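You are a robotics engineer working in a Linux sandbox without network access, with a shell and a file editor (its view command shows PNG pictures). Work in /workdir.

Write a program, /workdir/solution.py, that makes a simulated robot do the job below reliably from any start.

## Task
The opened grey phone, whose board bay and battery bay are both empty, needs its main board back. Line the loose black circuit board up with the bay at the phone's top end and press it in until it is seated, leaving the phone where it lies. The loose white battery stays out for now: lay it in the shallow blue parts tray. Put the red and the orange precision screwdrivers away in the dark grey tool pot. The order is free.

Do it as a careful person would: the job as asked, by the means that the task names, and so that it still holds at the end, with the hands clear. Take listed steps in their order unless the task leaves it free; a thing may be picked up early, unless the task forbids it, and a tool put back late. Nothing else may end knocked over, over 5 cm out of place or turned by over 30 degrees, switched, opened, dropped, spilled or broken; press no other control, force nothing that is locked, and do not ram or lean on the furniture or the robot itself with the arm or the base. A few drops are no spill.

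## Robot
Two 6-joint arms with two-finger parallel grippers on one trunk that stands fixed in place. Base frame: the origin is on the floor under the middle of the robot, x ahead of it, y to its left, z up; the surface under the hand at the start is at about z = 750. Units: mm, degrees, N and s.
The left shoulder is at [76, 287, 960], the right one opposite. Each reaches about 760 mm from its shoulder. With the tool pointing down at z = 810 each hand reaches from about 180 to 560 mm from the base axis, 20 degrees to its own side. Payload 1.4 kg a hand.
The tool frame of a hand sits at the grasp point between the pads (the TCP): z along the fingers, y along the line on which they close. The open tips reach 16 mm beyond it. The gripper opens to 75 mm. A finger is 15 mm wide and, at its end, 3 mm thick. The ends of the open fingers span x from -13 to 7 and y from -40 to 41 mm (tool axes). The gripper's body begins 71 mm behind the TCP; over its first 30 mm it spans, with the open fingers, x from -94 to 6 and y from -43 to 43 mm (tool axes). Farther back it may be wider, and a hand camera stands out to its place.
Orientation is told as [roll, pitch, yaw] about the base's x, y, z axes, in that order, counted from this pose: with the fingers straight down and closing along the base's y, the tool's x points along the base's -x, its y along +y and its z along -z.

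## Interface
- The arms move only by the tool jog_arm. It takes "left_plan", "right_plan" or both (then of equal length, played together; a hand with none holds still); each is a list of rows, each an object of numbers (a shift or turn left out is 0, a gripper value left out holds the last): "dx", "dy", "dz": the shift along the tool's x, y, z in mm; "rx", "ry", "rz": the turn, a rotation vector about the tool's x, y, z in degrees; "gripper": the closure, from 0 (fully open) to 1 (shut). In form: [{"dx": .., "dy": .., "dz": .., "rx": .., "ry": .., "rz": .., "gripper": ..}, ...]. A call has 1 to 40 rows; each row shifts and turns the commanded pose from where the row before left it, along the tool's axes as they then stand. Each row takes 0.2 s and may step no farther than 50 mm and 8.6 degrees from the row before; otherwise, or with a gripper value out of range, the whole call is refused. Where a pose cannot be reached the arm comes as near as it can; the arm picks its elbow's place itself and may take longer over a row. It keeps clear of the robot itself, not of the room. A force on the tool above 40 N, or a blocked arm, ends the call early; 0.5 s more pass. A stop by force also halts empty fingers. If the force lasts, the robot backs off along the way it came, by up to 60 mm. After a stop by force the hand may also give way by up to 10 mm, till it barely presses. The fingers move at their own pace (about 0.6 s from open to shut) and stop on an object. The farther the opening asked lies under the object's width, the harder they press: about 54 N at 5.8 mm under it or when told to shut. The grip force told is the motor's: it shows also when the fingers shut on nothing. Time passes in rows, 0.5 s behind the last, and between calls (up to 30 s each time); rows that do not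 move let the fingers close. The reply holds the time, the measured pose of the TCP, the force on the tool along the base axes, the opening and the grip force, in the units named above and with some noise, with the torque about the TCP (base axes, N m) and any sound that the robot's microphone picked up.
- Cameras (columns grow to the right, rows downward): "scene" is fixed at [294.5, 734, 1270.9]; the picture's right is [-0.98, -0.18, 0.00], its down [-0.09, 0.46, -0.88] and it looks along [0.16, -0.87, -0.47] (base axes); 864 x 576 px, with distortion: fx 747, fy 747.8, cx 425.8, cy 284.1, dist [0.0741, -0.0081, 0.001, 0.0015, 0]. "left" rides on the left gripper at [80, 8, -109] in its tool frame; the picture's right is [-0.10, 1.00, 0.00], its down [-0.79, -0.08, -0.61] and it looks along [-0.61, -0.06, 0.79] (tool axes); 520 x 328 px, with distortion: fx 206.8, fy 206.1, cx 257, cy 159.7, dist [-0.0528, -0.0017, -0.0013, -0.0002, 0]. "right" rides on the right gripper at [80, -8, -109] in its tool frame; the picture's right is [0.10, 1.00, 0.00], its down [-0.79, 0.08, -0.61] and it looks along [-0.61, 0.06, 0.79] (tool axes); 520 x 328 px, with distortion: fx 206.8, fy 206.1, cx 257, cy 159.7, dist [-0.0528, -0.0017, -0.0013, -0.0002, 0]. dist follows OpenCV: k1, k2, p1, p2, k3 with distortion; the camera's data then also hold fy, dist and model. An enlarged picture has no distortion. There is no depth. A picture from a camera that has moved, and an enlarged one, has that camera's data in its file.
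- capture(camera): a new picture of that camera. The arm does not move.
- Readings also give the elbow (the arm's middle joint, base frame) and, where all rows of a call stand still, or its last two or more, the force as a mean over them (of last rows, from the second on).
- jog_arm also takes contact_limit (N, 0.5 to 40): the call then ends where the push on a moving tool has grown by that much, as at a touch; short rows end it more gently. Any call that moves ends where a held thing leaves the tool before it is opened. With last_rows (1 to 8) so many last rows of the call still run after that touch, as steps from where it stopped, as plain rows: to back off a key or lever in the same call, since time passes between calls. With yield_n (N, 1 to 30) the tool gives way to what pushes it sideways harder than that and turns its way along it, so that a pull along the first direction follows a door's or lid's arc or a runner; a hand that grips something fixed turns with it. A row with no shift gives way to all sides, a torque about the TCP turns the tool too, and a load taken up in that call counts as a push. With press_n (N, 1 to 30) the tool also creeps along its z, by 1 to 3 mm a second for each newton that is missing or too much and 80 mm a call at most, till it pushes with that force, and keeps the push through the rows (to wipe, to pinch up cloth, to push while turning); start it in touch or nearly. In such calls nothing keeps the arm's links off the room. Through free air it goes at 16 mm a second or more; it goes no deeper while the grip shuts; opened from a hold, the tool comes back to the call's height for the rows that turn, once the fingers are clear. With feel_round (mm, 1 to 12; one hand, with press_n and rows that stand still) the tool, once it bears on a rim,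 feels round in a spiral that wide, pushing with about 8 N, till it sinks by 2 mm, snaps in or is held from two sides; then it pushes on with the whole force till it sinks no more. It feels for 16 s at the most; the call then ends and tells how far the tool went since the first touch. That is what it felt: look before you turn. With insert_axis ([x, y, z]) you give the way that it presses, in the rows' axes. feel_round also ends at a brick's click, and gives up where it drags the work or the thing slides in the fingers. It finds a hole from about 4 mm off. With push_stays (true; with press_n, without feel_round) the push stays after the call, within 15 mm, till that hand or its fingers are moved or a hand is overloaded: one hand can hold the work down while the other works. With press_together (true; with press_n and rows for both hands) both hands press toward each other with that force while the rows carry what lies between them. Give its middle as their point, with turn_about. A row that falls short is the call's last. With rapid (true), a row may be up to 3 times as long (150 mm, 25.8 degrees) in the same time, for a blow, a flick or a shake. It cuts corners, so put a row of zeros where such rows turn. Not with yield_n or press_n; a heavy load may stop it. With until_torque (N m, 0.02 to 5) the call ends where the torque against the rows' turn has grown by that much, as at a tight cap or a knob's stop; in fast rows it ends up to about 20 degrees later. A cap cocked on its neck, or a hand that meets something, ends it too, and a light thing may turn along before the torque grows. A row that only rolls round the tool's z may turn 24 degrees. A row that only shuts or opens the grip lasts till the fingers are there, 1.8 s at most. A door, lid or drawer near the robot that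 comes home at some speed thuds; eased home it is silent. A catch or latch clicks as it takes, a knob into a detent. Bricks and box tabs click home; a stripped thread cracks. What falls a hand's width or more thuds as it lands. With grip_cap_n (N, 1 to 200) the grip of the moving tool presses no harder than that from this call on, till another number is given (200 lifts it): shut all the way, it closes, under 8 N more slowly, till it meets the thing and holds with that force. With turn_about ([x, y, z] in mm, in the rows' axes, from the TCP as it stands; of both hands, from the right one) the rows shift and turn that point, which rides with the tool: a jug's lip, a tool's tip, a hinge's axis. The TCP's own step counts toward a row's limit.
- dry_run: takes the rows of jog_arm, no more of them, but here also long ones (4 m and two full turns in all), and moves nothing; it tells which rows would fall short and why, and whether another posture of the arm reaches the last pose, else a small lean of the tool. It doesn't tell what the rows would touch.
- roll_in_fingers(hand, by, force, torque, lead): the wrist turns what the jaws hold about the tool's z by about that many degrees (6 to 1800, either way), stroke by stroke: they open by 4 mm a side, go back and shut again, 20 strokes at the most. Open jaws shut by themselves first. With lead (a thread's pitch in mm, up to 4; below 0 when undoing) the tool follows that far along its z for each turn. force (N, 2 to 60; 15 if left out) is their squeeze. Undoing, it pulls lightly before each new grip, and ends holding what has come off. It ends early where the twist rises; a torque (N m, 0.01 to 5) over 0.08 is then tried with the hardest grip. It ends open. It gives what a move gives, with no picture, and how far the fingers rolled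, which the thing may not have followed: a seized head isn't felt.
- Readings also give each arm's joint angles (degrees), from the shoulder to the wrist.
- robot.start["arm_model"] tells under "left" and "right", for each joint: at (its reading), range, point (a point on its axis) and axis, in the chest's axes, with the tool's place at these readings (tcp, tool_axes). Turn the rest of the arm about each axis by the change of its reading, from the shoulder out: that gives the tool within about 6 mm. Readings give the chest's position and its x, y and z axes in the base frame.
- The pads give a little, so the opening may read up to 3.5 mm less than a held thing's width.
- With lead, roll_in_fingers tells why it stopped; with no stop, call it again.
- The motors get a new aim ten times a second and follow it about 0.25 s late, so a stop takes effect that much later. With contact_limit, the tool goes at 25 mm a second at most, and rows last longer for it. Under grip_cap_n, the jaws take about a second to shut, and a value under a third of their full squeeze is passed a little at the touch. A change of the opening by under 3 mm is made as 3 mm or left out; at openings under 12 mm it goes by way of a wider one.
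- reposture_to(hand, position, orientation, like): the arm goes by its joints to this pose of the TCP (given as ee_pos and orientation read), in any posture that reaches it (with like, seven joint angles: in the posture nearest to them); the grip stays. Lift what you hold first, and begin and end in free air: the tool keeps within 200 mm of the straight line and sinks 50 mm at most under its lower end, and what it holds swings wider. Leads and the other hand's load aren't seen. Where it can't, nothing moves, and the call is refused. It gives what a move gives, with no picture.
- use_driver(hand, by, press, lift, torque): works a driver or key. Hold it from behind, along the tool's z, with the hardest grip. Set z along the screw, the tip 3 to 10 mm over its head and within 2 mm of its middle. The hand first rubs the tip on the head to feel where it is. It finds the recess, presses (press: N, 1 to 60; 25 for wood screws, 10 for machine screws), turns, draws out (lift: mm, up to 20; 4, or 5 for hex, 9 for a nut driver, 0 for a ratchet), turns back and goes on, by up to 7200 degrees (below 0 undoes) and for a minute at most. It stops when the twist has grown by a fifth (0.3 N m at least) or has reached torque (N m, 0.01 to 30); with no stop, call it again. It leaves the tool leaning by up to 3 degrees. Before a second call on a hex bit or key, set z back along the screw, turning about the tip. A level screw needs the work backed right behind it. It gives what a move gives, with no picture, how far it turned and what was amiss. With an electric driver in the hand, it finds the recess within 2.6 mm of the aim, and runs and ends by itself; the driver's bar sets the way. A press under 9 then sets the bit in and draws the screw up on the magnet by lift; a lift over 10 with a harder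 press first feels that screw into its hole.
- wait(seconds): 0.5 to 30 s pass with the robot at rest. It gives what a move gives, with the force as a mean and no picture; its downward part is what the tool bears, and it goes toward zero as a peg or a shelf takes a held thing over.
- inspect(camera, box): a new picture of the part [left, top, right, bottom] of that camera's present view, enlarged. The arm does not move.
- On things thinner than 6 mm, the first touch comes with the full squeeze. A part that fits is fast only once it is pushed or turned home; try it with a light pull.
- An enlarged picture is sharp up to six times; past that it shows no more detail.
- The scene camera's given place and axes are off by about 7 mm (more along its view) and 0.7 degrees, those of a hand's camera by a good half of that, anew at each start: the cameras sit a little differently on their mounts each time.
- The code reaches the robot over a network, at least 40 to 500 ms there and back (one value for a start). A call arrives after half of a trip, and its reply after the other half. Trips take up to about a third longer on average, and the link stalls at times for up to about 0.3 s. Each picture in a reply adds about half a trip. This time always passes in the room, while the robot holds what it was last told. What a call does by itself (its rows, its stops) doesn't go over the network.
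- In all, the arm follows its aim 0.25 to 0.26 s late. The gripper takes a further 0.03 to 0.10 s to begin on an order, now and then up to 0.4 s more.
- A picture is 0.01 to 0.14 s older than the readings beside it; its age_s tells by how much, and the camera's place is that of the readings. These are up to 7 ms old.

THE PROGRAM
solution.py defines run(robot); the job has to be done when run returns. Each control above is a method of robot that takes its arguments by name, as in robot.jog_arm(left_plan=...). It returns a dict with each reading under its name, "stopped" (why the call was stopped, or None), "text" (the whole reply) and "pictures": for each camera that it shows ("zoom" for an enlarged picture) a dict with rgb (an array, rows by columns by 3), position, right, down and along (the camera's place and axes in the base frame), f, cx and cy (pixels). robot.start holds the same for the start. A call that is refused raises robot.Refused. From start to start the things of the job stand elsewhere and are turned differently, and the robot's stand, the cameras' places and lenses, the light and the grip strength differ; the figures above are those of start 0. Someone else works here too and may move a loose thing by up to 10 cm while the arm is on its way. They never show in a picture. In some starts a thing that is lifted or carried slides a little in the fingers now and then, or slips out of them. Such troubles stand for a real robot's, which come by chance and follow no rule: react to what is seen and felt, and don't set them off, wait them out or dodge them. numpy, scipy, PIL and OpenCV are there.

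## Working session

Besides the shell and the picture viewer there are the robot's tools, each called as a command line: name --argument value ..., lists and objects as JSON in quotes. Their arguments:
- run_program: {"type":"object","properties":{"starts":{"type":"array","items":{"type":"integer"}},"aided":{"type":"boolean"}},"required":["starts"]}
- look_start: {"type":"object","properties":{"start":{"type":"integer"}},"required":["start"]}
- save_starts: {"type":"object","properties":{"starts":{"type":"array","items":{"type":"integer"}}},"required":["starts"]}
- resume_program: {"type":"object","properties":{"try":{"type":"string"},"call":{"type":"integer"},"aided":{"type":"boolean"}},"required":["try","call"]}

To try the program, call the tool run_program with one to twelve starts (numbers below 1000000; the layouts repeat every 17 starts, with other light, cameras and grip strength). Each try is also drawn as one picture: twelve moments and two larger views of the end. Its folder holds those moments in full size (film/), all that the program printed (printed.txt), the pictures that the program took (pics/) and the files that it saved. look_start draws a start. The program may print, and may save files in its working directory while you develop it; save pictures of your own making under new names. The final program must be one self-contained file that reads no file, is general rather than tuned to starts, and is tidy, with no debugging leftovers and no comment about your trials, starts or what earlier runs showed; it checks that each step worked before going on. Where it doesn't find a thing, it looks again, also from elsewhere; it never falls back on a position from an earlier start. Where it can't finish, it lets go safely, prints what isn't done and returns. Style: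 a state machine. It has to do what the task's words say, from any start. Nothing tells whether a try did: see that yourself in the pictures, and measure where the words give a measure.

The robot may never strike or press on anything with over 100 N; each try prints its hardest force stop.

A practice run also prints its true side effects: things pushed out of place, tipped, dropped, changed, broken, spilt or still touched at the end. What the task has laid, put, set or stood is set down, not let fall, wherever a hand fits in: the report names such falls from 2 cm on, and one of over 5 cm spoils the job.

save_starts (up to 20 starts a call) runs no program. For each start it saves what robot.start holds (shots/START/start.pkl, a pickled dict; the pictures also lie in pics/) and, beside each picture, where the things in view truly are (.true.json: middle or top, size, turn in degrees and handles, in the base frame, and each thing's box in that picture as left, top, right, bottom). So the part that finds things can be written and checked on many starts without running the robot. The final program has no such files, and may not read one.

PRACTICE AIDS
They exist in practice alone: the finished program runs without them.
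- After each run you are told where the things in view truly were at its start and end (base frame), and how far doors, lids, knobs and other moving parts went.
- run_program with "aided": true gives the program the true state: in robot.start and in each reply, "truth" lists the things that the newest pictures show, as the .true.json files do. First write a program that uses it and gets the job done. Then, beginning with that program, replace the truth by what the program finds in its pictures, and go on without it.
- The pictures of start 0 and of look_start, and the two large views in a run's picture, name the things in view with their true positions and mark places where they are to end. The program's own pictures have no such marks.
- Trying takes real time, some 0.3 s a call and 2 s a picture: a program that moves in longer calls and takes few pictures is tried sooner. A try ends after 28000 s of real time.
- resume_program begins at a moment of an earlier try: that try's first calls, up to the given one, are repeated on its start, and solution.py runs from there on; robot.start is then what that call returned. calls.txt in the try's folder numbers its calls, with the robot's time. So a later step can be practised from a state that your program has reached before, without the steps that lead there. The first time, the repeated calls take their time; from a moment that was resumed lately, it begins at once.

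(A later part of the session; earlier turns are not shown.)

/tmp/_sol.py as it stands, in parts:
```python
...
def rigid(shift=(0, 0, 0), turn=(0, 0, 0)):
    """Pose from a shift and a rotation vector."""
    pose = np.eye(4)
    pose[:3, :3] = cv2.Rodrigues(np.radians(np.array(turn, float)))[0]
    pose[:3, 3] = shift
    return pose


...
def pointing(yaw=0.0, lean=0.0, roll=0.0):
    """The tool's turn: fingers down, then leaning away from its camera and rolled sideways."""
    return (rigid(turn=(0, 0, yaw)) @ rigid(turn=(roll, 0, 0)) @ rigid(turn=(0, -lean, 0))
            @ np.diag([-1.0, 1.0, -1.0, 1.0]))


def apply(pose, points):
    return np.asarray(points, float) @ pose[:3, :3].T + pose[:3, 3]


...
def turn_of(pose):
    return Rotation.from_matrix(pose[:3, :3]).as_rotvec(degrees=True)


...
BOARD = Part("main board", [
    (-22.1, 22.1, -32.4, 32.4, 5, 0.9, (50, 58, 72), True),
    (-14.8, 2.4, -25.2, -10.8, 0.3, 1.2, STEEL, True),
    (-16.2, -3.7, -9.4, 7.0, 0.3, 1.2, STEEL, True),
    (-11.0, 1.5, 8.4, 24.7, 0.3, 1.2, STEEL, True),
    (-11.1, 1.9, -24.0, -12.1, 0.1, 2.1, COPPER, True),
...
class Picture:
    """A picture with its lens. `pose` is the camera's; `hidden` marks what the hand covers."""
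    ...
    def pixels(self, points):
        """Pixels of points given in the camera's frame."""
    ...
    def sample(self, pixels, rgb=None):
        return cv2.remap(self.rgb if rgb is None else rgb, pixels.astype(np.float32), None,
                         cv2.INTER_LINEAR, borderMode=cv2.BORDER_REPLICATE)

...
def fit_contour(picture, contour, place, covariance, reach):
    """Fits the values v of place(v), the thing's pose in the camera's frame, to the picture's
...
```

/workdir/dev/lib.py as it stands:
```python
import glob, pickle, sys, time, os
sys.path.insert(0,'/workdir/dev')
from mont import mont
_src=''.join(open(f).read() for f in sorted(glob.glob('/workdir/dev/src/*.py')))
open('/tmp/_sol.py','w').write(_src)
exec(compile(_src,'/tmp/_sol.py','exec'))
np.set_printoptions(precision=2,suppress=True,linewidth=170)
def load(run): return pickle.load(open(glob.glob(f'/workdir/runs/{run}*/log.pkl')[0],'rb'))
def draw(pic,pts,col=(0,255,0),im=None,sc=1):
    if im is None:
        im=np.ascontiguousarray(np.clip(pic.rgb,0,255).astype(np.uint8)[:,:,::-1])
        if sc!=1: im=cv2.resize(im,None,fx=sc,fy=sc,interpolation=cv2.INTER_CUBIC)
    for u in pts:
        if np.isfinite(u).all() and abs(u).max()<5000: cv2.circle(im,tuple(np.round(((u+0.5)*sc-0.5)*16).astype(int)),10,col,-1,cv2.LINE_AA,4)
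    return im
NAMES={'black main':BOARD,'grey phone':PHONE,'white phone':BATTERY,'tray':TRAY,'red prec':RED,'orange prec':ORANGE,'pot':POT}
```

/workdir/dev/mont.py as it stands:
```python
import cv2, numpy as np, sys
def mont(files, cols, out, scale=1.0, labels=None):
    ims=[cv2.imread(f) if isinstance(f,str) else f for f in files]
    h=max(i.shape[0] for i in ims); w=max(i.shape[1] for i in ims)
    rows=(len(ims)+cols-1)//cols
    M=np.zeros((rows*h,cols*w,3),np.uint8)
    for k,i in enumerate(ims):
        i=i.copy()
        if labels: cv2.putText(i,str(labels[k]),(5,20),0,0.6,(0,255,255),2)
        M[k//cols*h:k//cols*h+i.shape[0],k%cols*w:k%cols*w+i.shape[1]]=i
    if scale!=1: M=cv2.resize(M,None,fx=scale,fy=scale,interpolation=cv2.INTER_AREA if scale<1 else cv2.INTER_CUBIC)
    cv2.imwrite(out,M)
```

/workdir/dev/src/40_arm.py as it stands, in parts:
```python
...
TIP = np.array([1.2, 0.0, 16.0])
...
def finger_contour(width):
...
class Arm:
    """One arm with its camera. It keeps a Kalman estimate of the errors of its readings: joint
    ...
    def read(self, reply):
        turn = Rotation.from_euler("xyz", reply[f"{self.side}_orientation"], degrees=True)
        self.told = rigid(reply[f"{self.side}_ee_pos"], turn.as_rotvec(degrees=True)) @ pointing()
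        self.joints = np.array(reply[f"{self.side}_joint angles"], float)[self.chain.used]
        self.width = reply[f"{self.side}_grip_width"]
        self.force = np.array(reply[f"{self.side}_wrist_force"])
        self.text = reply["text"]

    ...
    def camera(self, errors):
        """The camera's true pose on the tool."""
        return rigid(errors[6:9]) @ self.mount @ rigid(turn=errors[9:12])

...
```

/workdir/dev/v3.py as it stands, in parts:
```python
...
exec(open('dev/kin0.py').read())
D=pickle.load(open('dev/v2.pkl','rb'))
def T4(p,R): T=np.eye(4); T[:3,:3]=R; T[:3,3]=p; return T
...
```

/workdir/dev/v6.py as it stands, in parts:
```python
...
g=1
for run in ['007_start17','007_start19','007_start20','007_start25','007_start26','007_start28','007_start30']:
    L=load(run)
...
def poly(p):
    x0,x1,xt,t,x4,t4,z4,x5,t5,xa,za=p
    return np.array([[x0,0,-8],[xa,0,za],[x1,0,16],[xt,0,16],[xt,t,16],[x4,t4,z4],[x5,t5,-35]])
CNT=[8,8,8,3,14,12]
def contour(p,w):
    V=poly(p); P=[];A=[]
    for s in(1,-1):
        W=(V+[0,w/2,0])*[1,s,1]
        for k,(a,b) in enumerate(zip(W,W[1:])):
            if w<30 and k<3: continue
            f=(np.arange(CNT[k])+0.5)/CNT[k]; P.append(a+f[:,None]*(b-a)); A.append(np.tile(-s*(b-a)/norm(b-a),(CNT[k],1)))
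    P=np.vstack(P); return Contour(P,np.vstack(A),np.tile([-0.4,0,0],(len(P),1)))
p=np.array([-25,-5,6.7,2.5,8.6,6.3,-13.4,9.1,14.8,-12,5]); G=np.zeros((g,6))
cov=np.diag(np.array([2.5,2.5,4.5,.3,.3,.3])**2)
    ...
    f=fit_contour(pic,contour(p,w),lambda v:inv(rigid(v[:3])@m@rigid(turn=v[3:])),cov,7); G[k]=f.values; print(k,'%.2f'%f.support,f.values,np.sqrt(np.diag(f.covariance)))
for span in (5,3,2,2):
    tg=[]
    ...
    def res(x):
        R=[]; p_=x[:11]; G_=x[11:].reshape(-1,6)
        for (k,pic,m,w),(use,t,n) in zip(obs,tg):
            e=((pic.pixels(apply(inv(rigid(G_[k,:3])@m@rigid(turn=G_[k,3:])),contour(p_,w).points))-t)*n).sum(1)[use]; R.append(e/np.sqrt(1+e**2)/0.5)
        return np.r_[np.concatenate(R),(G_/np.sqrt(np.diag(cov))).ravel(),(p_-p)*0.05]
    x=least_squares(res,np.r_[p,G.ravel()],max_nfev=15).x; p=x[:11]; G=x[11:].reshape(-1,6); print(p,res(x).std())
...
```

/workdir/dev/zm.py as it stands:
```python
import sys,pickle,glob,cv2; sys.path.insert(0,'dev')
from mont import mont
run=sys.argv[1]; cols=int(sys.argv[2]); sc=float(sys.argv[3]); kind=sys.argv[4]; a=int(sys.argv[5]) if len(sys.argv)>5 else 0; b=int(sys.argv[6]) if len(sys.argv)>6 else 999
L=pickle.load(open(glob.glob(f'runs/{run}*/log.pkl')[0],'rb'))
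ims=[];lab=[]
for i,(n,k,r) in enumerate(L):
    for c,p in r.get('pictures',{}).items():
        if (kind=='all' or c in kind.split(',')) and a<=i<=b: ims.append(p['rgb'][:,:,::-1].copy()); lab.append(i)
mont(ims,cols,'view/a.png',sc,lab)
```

```bash
cd /workdir && cat runs/008_start17/dev.txt; tail -14 runs/008_start26/dev.txt; python3 dev/zm.py 008_start17 4 0.9 zoom 1 999
```

```text
True [ 0.    0.    0.    0.    0.    0.   -0.92  1.3   5.93 -0.22  0.26  0.56  0.    0.    0.    0.  ]
True [ 0.    0.    0.    0.    0.    0.   -0.91  3.05  9.73 -0.06 -0.1  -0.25  0.    0.    0.    0.  ]
9  phone 0.49 1.00 [332.2 -29.4 750.0 | 0.0 0.0 -2.4] [0.2 0.6 0.0 | 0.0 0.0 -2.4]
11  main board 0.69 0.64 [465.6 100.2 750.0 | 0.0 0.0 -1.9] [-3.4 -9.8 0.0 | 0.0 0.0 -1.9]
14  phone 0.29 0.81 [327.8 -32.1 750.0 | 0.0 0.0 -1.4] [-4.2 -2.1 0.0 | 0.0 0.0 -1.4]
16  main board 0.46 0.72 [464.4 99.5 750.0 | 0.0 0.0 -1.2] [-4.6 -10.5 0.0 | 0.0 0.0 -1.2]
19  phone 0.48 0.94 [328.4 -33.7 750.0 | 0.0 0.0 -2.8] [-3.6 -3.7 0.0 | 0.0 0.0 -2.8]
21  main board 0.35 0.73 [467.9 97.5 750.0 | 0.0 0.0 -2.5] [-1.1 -12.5 0.0 | 0.0 0.0 -2.5]
24  phone 0.53 0.95 [329.9 -31.5 750.0 | 0.0 0.0 -0.7] [-2.1 -1.5 0.0 | 0.0 0.0 -0.7]
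26  main board 0.67 0.73 [466.1 100.9 750.0 | 0.0 0.0 -1.8] [-2.9 -9.1 0.0 | 0.0 0.0 -1.8]
[-0.    0.73 -0.09 -1.29 -1.91 -0.19 -0.97  1.35  5.89 -0.19  0.23  0.56  0.35  0.01  0.   -1.58]
30  main board 0.80 0.94 [466.8 104.0 750.0 | 0.0 0.0 -1.8] [-2.2 -6.0 0.0 | 0.0 0.0 -1.8]
   settle [3.5 2.1 7.3 | -0.6 0.7 0.3]
   settle [3.5 1.6 5.8 | -0.3 0.9 0.2]
37  main board 0.74 0.91 [465.9 102.8 750.0 | 0.0 0.0 -1.9] [-3.1 -7.2 0.0 | 0.0 0.0 -1.9]
   settle [-0.5 1.9 -0.8 | -0.2 0.0 0.3]
   settle [-0.5 1.3 -0.3 | -0.1 0.0 0.2]
44  main board 0.75 0.89 [466.1 102.5 750.0 | 0.0 0.0 -2.0] [-2.9 -7.5 0.0 | 0.0 0.0 -2.0]
down [-3.3 -0.0 5.5 | 0.1 -0.5 0.3] [ 1.5 -0.1  4.5]
48  main board 0.74 0.88 [466.4 102.7 750.0 | 0.0 0.0 -2.1] [-2.6 -7.3 0.0 | 0.0 0.0 -2.1]
down [-2.9 -0.2 4.6 | 0.1 -0.5 0.2] [ 1.5 -0.1  4.5]
grip 64.2 ]
right_elbow: [44.0, -299.9, 1221.9]
left joints allow a turn about the tool's z of: [140.0, -90.0]
chest position: [-0.1, -0.2, 959.9]
chest axes: [[1.0, 0.0, 0.0], [0.0, 1.0, 0.0], [0.0, 0.0, 1.0]]
up 64.2 [4.5 1.7 -21.2 | -0.4 1.6 0.1]
{'name': 'black main board', 'centre': [461.0, 112.0, 777.0], 'size': [65.0, 44.0, 4.0], 'yaw': -90.0, 'tilt': 2, 'foot_top_z': [774.0, 781.0]}
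   settle [1.9 0.3 0.7 | -0.1 0.3 0.1]
37  main board 0.80 0.88 [416.7 67.4 750.0 | 0.0 0.0 0.6] [-2.3 7.4 0.0 | 0.0 0.0 0.6]
   settle [1.0 0.9 0.3 | -0.0 0.1 -0.1]
   settle [2.7 0.7 3.9 | -0.4 0.6 0.1]
44  main board 0.78 0.87 [416.2 67.3 750.0 | 0.0 0.0 0.5] [-2.8 7.3 0.0 | 0.0 0.0 0.5]
down [1.3 1.3 4.8 | -0.4 0.7 -0.1] [-2.3  2.   5.7]
48  main board 0.76 0.86 [417.0 67.7 750.0 | 0.0 0.0 0.6] [-2.0 7.7 0.0 | 0.0 0.0 0.6]
down [2.2 0.9 4.4 | -0.4 0.7 0.1] [-2.3  2.   5.7]
grip 64.5 t_elbow: [42.9, -300.1, 1220.9]
left joints allow a turn about the tool's z of: [150.0, -80.0]
chest position: [-0.3, 0.1, 959.9]
chest axes: [[1.0, 0.0, 0.0001], [0.0, 1.0, 0.0], [-0.0001, 0.0, 1.0]]
up 64.5 [3.6 0.5 -21.7 | -0.5 2.1 0.0]
{'name': 'black main board', 'centre': [417.0, 60.0, 777.0], 'size': [65.0, 44.0, 4.0], 'yaw': -90.0, 'tilt': 2, 'foot_top_z': [774.0, 780.0]}
```

View /workdir/view/a.png

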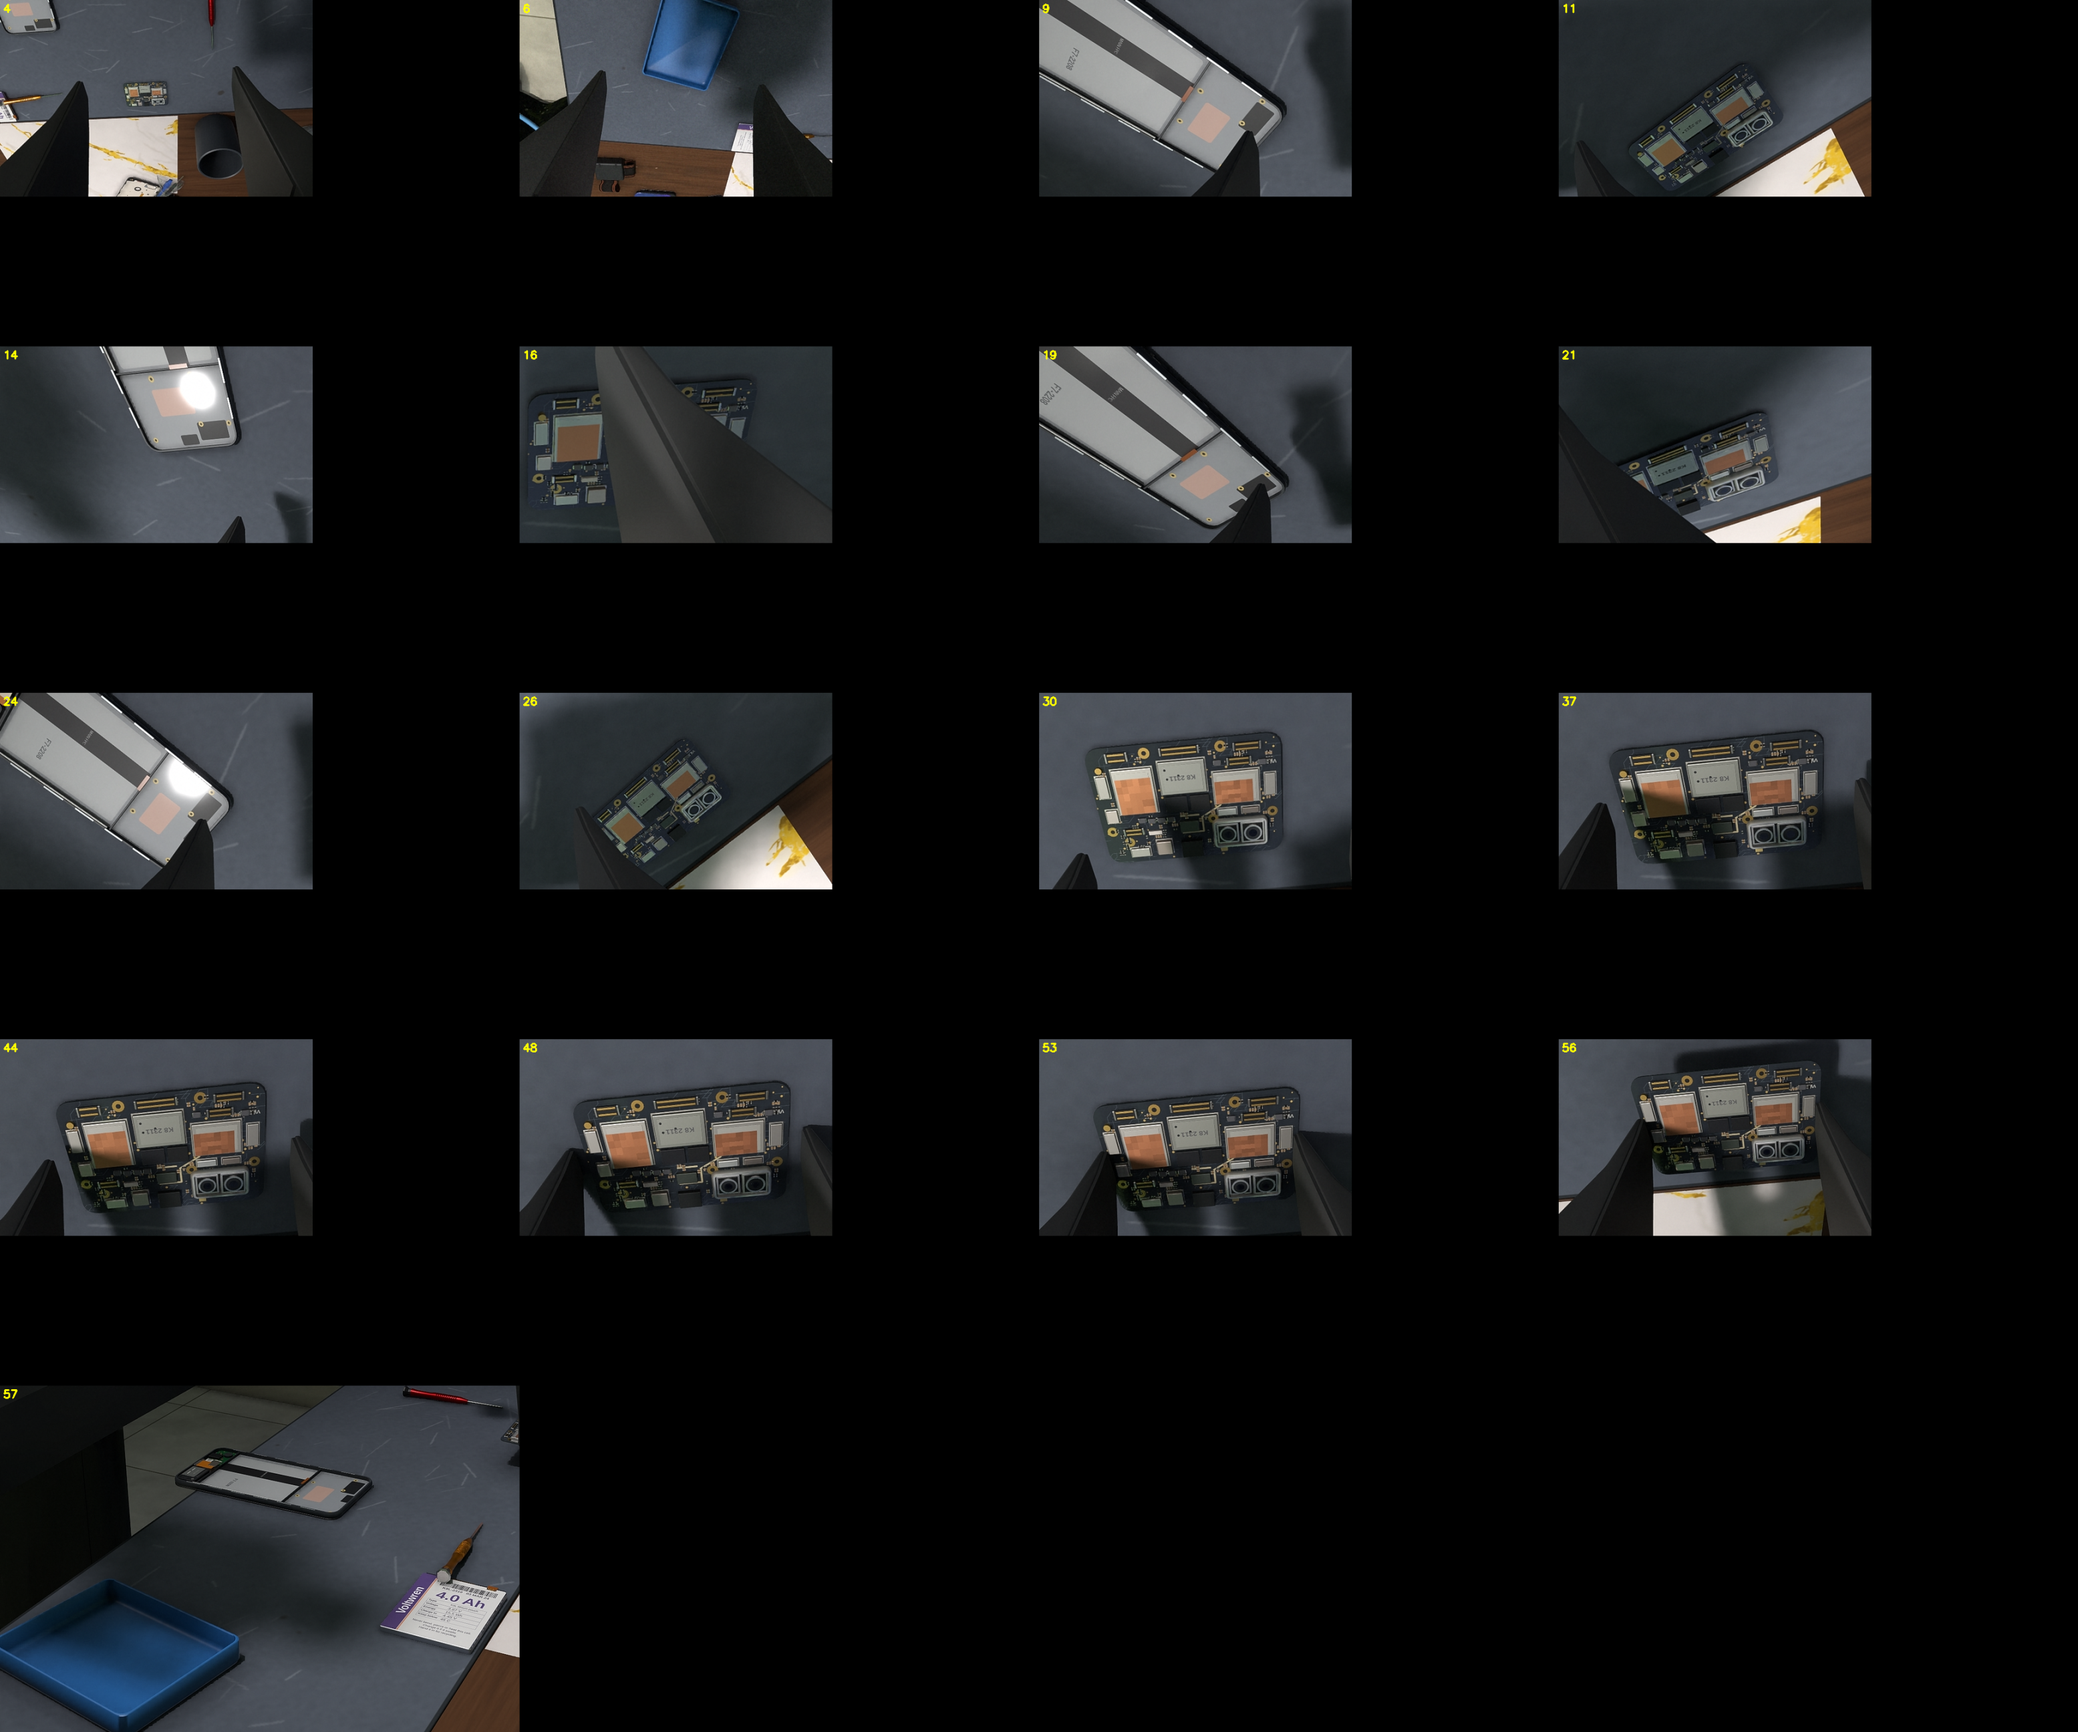

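```bash
cd /workdir && cat > dev/v7.py <<'EOF'
from lib import *
exec(open('dev/base0.py').read())
class R: pass
ims=[]
for run in('008_start17','008_start26'):
    L=load(run); r=R(); r.start=L[0][2]; a=Arm(r,'left')
    for i,(n,k,rep) in enumerate(L):
        if 'left_ee_pos' in rep: a.read(rep)
        if i in(4,44,48,53,56):
            pic=Picture(rep['pictures']['zoom'])
            c=finger_contour(a.width); e=np.zeros(16)
            cov=np.diag(a.SPREAD**2)
            if i==4:
                f=fit_contour(pic,c,lambda v:inv(a.camera(v)),cov,7); E=f.values; print(run,i,a.width,f.support,E[6:12],pic.focal); continue
            f=fit_contour(pic,c,lambda v:inv(a.camera(E+v)),cov,2)
            cam=a.camera(E)
            g0=rigid(TIP+[0,0,{44:6,48:-3,53:-3,56:-3}[i]])@pointing()
            pic.pose=a.told@cam
            best=None
            for dx in(-6,-3,0,3,6):
                g=g0@rigid((dx,0,0))
                fb=fit_contour(pic,BOARD.contour,lambda v:inv(cam)@g@rigid(v[:3],v[3:]),np.diag(np.array([8,8,8,3,3,3.])**2),3)
                if best is None or fb.support>best[0].support: best=(fb,g@rigid(fb.values[:3],fb.values[3:]))
            fb,g=best
            print(i,a.width,'fing %.2f'%f.support,f.values[6:12],'board %.2f'%fb.support,g[:3,3],turn_of(g@pointing()),pic.focal)
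            if i in(48,56):
                im=draw(pic,pic.pixels(apply(inv(cam),c.points)),(0,0,255),sc=1.8); im=draw(pic,pic.pixels(apply(inv(cam)@g,BOARD.contour.points)),(0,255,0),im,sc=1.8)
                ims.append((255*(im/255.)**0.7).astype(np.uint8))
mont(ims,2,'view/a.png')
EOF
python3 dev/v7.py
```

```text
008_start17 4 74.9 0.8979591836734694 [-0.92  1.3   5.93 -0.22  0.26  0.56] [467.2 467.2]
44 74.9 fing 0.72 [ 0.3  -0.03  0.09 -0.13  0.04 -0.01] board 0.87 [ 1.29 -1.78 21.8 ] [ 0.36  0.19 -0.07] [739.9 739.9]
48 74.9 fing 0.51 [ 0.07 -0.09 -0.35 -0.07  0.01  0.22] board 0.84 [ 3.96  0.1  11.73] [ 0.3   0.65 -0.05] [709.1 709.1]
53 64.2 fing 0.55 [ 0.42  0.29 -0.79 -0.08 -0.07  0.03] board 0.84 [ 4.33  0.53 11.38] [-0.29  0.71  0.07] [672.2 672.2]
56 64.2 fing 0.60 [ 0.17  0.11 -0.44 -0.03 -0.02  0.03] board 0.81 [ 4.39  0.54 11.33] [-0.28  0.88  0.15] [620.8 620.8]
008_start26 4 75.0 0.7653061224489796 [ 4.99 -1.47 -2.89  0.11 -0.01 -0.24] [463.7 463.7]
44 75.0 fing 0.83 [ 0.36 -0.08 -0.5  -0.07  0.05 -0.11] board 0.86 [-1.34 -1.12 17.39] [ 0.5  -0.59  0.14] [819.5 819.5]
48 75.0 fing 0.71 [ 0.74  0.06 -1.12 -0.1   0.01 -0.25] board 0.87 [-1.46 -1.05 12.08] [ 0.66 -0.5   0.12] [805.7 805.7]
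53 64.5 fing 0.55 [ 0.45  0.35 -1.49  0.02 -0.08 -0.02] board 0.86 [-0.96  0.49 11.59] [-0.11 -0.53  0.07] [755. 755.]
56 64.5 fing 0.72 [ 0.25 -0.   -1.45  0.03  0.03  0.13] board 0.82 [-0.92  0.49 11.58] [-0.19 -0.32  0.11] [672.7 672.7]
```

View /workdir/view/a.png

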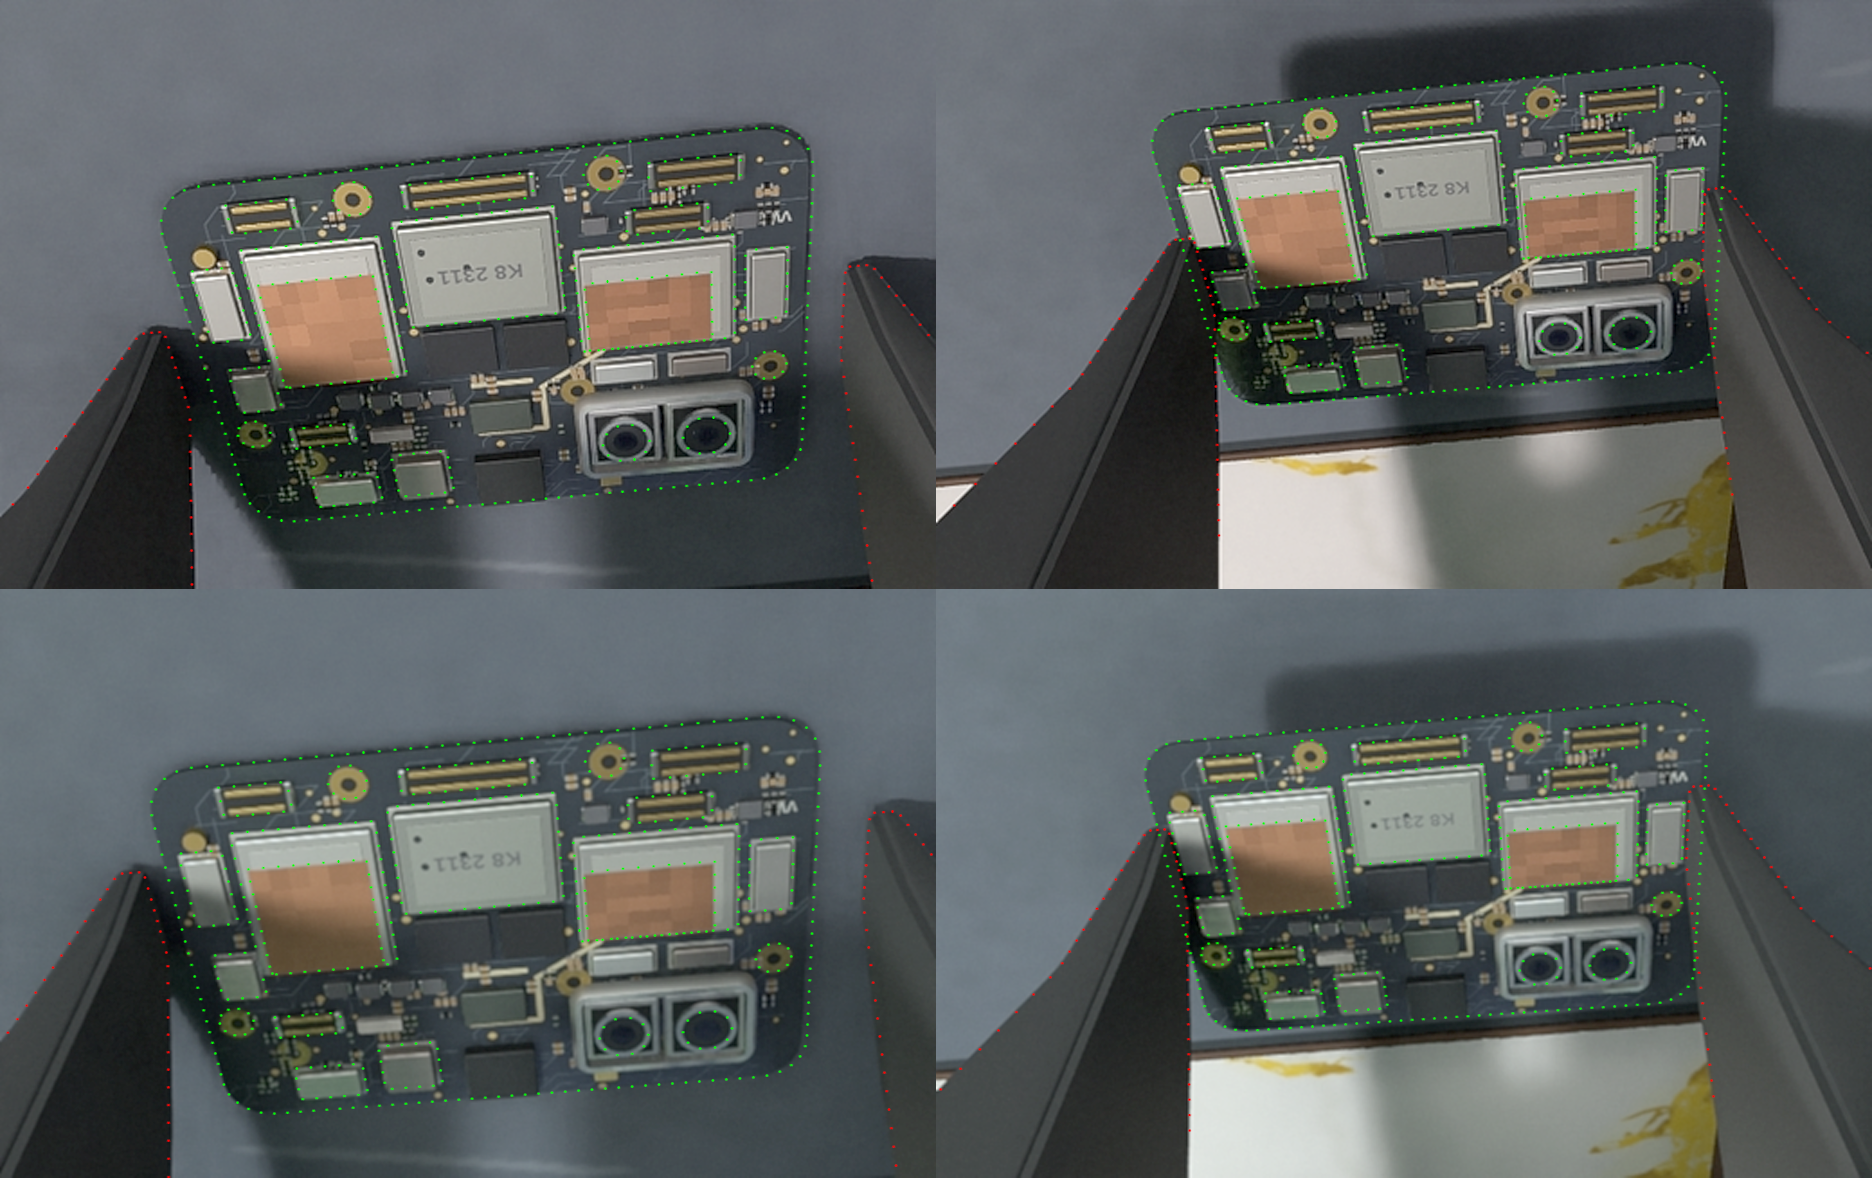

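```bash
cd /workdir && python3 - <<'EOF'
s=open('dev/v6.py').read()
s=s.replace("return np.array([[x0,0,-8],[xa,0,za],[x1,0,16],[xt,0,16],[xt,t,16],[x4,t4,z4],[x5,t5,-35]])","return np.array([[x0,xa,-8],[x1,xa,12],[xt,za,12],[xt,t,12],[x4,t4,z4],[x5,t5,-35]])")
s=s.replace("CNT=[8,8,8,3,14,12]","CNT=[16,8,3,14,10]").replace("k<3","k<2").replace("p=np.array([-25,-5,6.7,2.5,8.6,6.3,-13.4,9.1,14.8,-12,5])","p=np.array([-21,-2,8.8,2,8.6,6.3,-13.4,9.1,14.8,0,0])")
s=s.replace("(p_-p)*0.05]","(p_-p)*0.05,(p_[[2,4]]-p_[[4,7]])*2]").replace("for span in (5,3,2,2)","for span in (5,3,2,2,2)")
open('dev/v6.py','w').write(s)
EOF
python3 dev/v6.py | tail -18 | cut -c1-140; python3 - <<'EOF'
import pickle
for r in('17','26'):
    L=pickle.load(open(f'/workdir/runs/008_start{r}/log.pkl','rb')); print([L[i][2]['left_ee_pos'] for i in range(44,48) if 'left_ee_pos' in L[i][2]])
EOF
```

```text
[-19.88  -3.     8.02   1.96   8.6    6.32 -15.1    8.87  14.34  -0.69  -0.71] 0.590964219951335
[-19.88  -3.01   8.02   1.96   8.6    6.32 -15.1    8.86  14.35  -0.69  -0.71] 0.5895776902767269
[-19.88  -3.01   8.02   1.96   8.6    6.32 -15.1    8.87  14.35  -0.69  -0.71] 0.589702053390535
[[-1.55  0.2   2.79  0.49 -0.25 -0.19]
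 [-1.13  1.3   4.26 -0.21  0.22  0.47]
 [-0.62  3.16  7.88 -0.02 -0.07 -0.23]
 [-0.05 -1.84 -2.25 -0.11 -0.14  0.1 ]
 [-1.34 -0.9   2.28 -0.09 -0.09  0.12]
 [ 2.82 -2.37 -1.46 -0.08  0.7  -0.19]
 [-0.96  2.47 10.11  0.22 -0.15 -0.07]
 [ 0.12 -1.58 -4.88 -0.12  0.07 -0.34]
 [-1.13 -0.85  2.23  0.39  0.16 -0.16]
 [ 4.6  -1.86 -5.18  0.17  0.06 -0.34]
 [-2.26  1.22  1.21  0.03 -0.11 -0.08]
 [ 2.5   0.67 -5.02 -0.08  0.12 -0.32]
 [-0.45 -3.55  0.89  0.02 -0.31  0.13]
 [ 1.59  1.05  0.26 -0.01  0.2  -0.28]
 [-2.1  -0.57  5.47 -0.34  0.05  0.1 ]] [ 0.   -0.23  1.24  0.02  0.03 -0.09] [1.93 1.82 4.42 0.21 0.24 0.22]
[[469.8, 108.3, 766.1]]
[[412.9, 60.3, 768.3]]
```

```bash
cd /workdir && cat > dev/v8.py <<'EOF'
from lib import *
D=pickle.load(open('dev/v2.pkl','rb'))
ims=[]
def ortho(pic,rel,x0,x1,y0,y1,h,g=0.12):
    x,y=np.meshgrid(np.arange(x1,x0,-g),np.arange(y1,y0,-g),indexing='ij')
    im=pic.sample(pic.pixels(apply(rel,np.stack([x,y,np.full_like(x,h)],-1))))
    im=(255*(np.clip(im[:,:,::-1],0,255)/255)**0.75).astype(np.uint8).copy()
    for k in range(-120,120,10):
        if x0<k<x1: r=int((x1-k)/g); cv2.line(im,(0,r),(15,r),(0,0,255)); cv2.putText(im,str(k),(17,r+4),0,0.4,(0,0,255))
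        if y0<k<y1: c=int((y1-k)/g); cv2.line(im,(c,0),(c,15),(0,0,255)); cv2.putText(im,str(k),(c-8,27),0,0.4,(0,0,255))
    return im
for run,i in (('007_start17',18),('007_start19',18),('007_start20',22)):
    L=load(run); o=[o for o in D[run][0] if o['i']==i][0]
    ims.append(ortho(Picture(L[i][2]['pictures']['zoom']),o['rel'],-62,30,-40,40,3))
for run,th in (('007_start17',49),('007_start17',51),('007_start30',None)):
    L=load(run); o=[o for o in D[run][0] if o['thing']=='white phone' and (o['i']==th or th is None)][-1]
    ims.append(ortho(Picture(L[o['i']][2]['pictures']['zoom']),o['rel'],-38,38,-40,40,4))
mont(ims,3,'view/a.png')
EOF
python3 dev/v8.py
```

```text
(no output)
```

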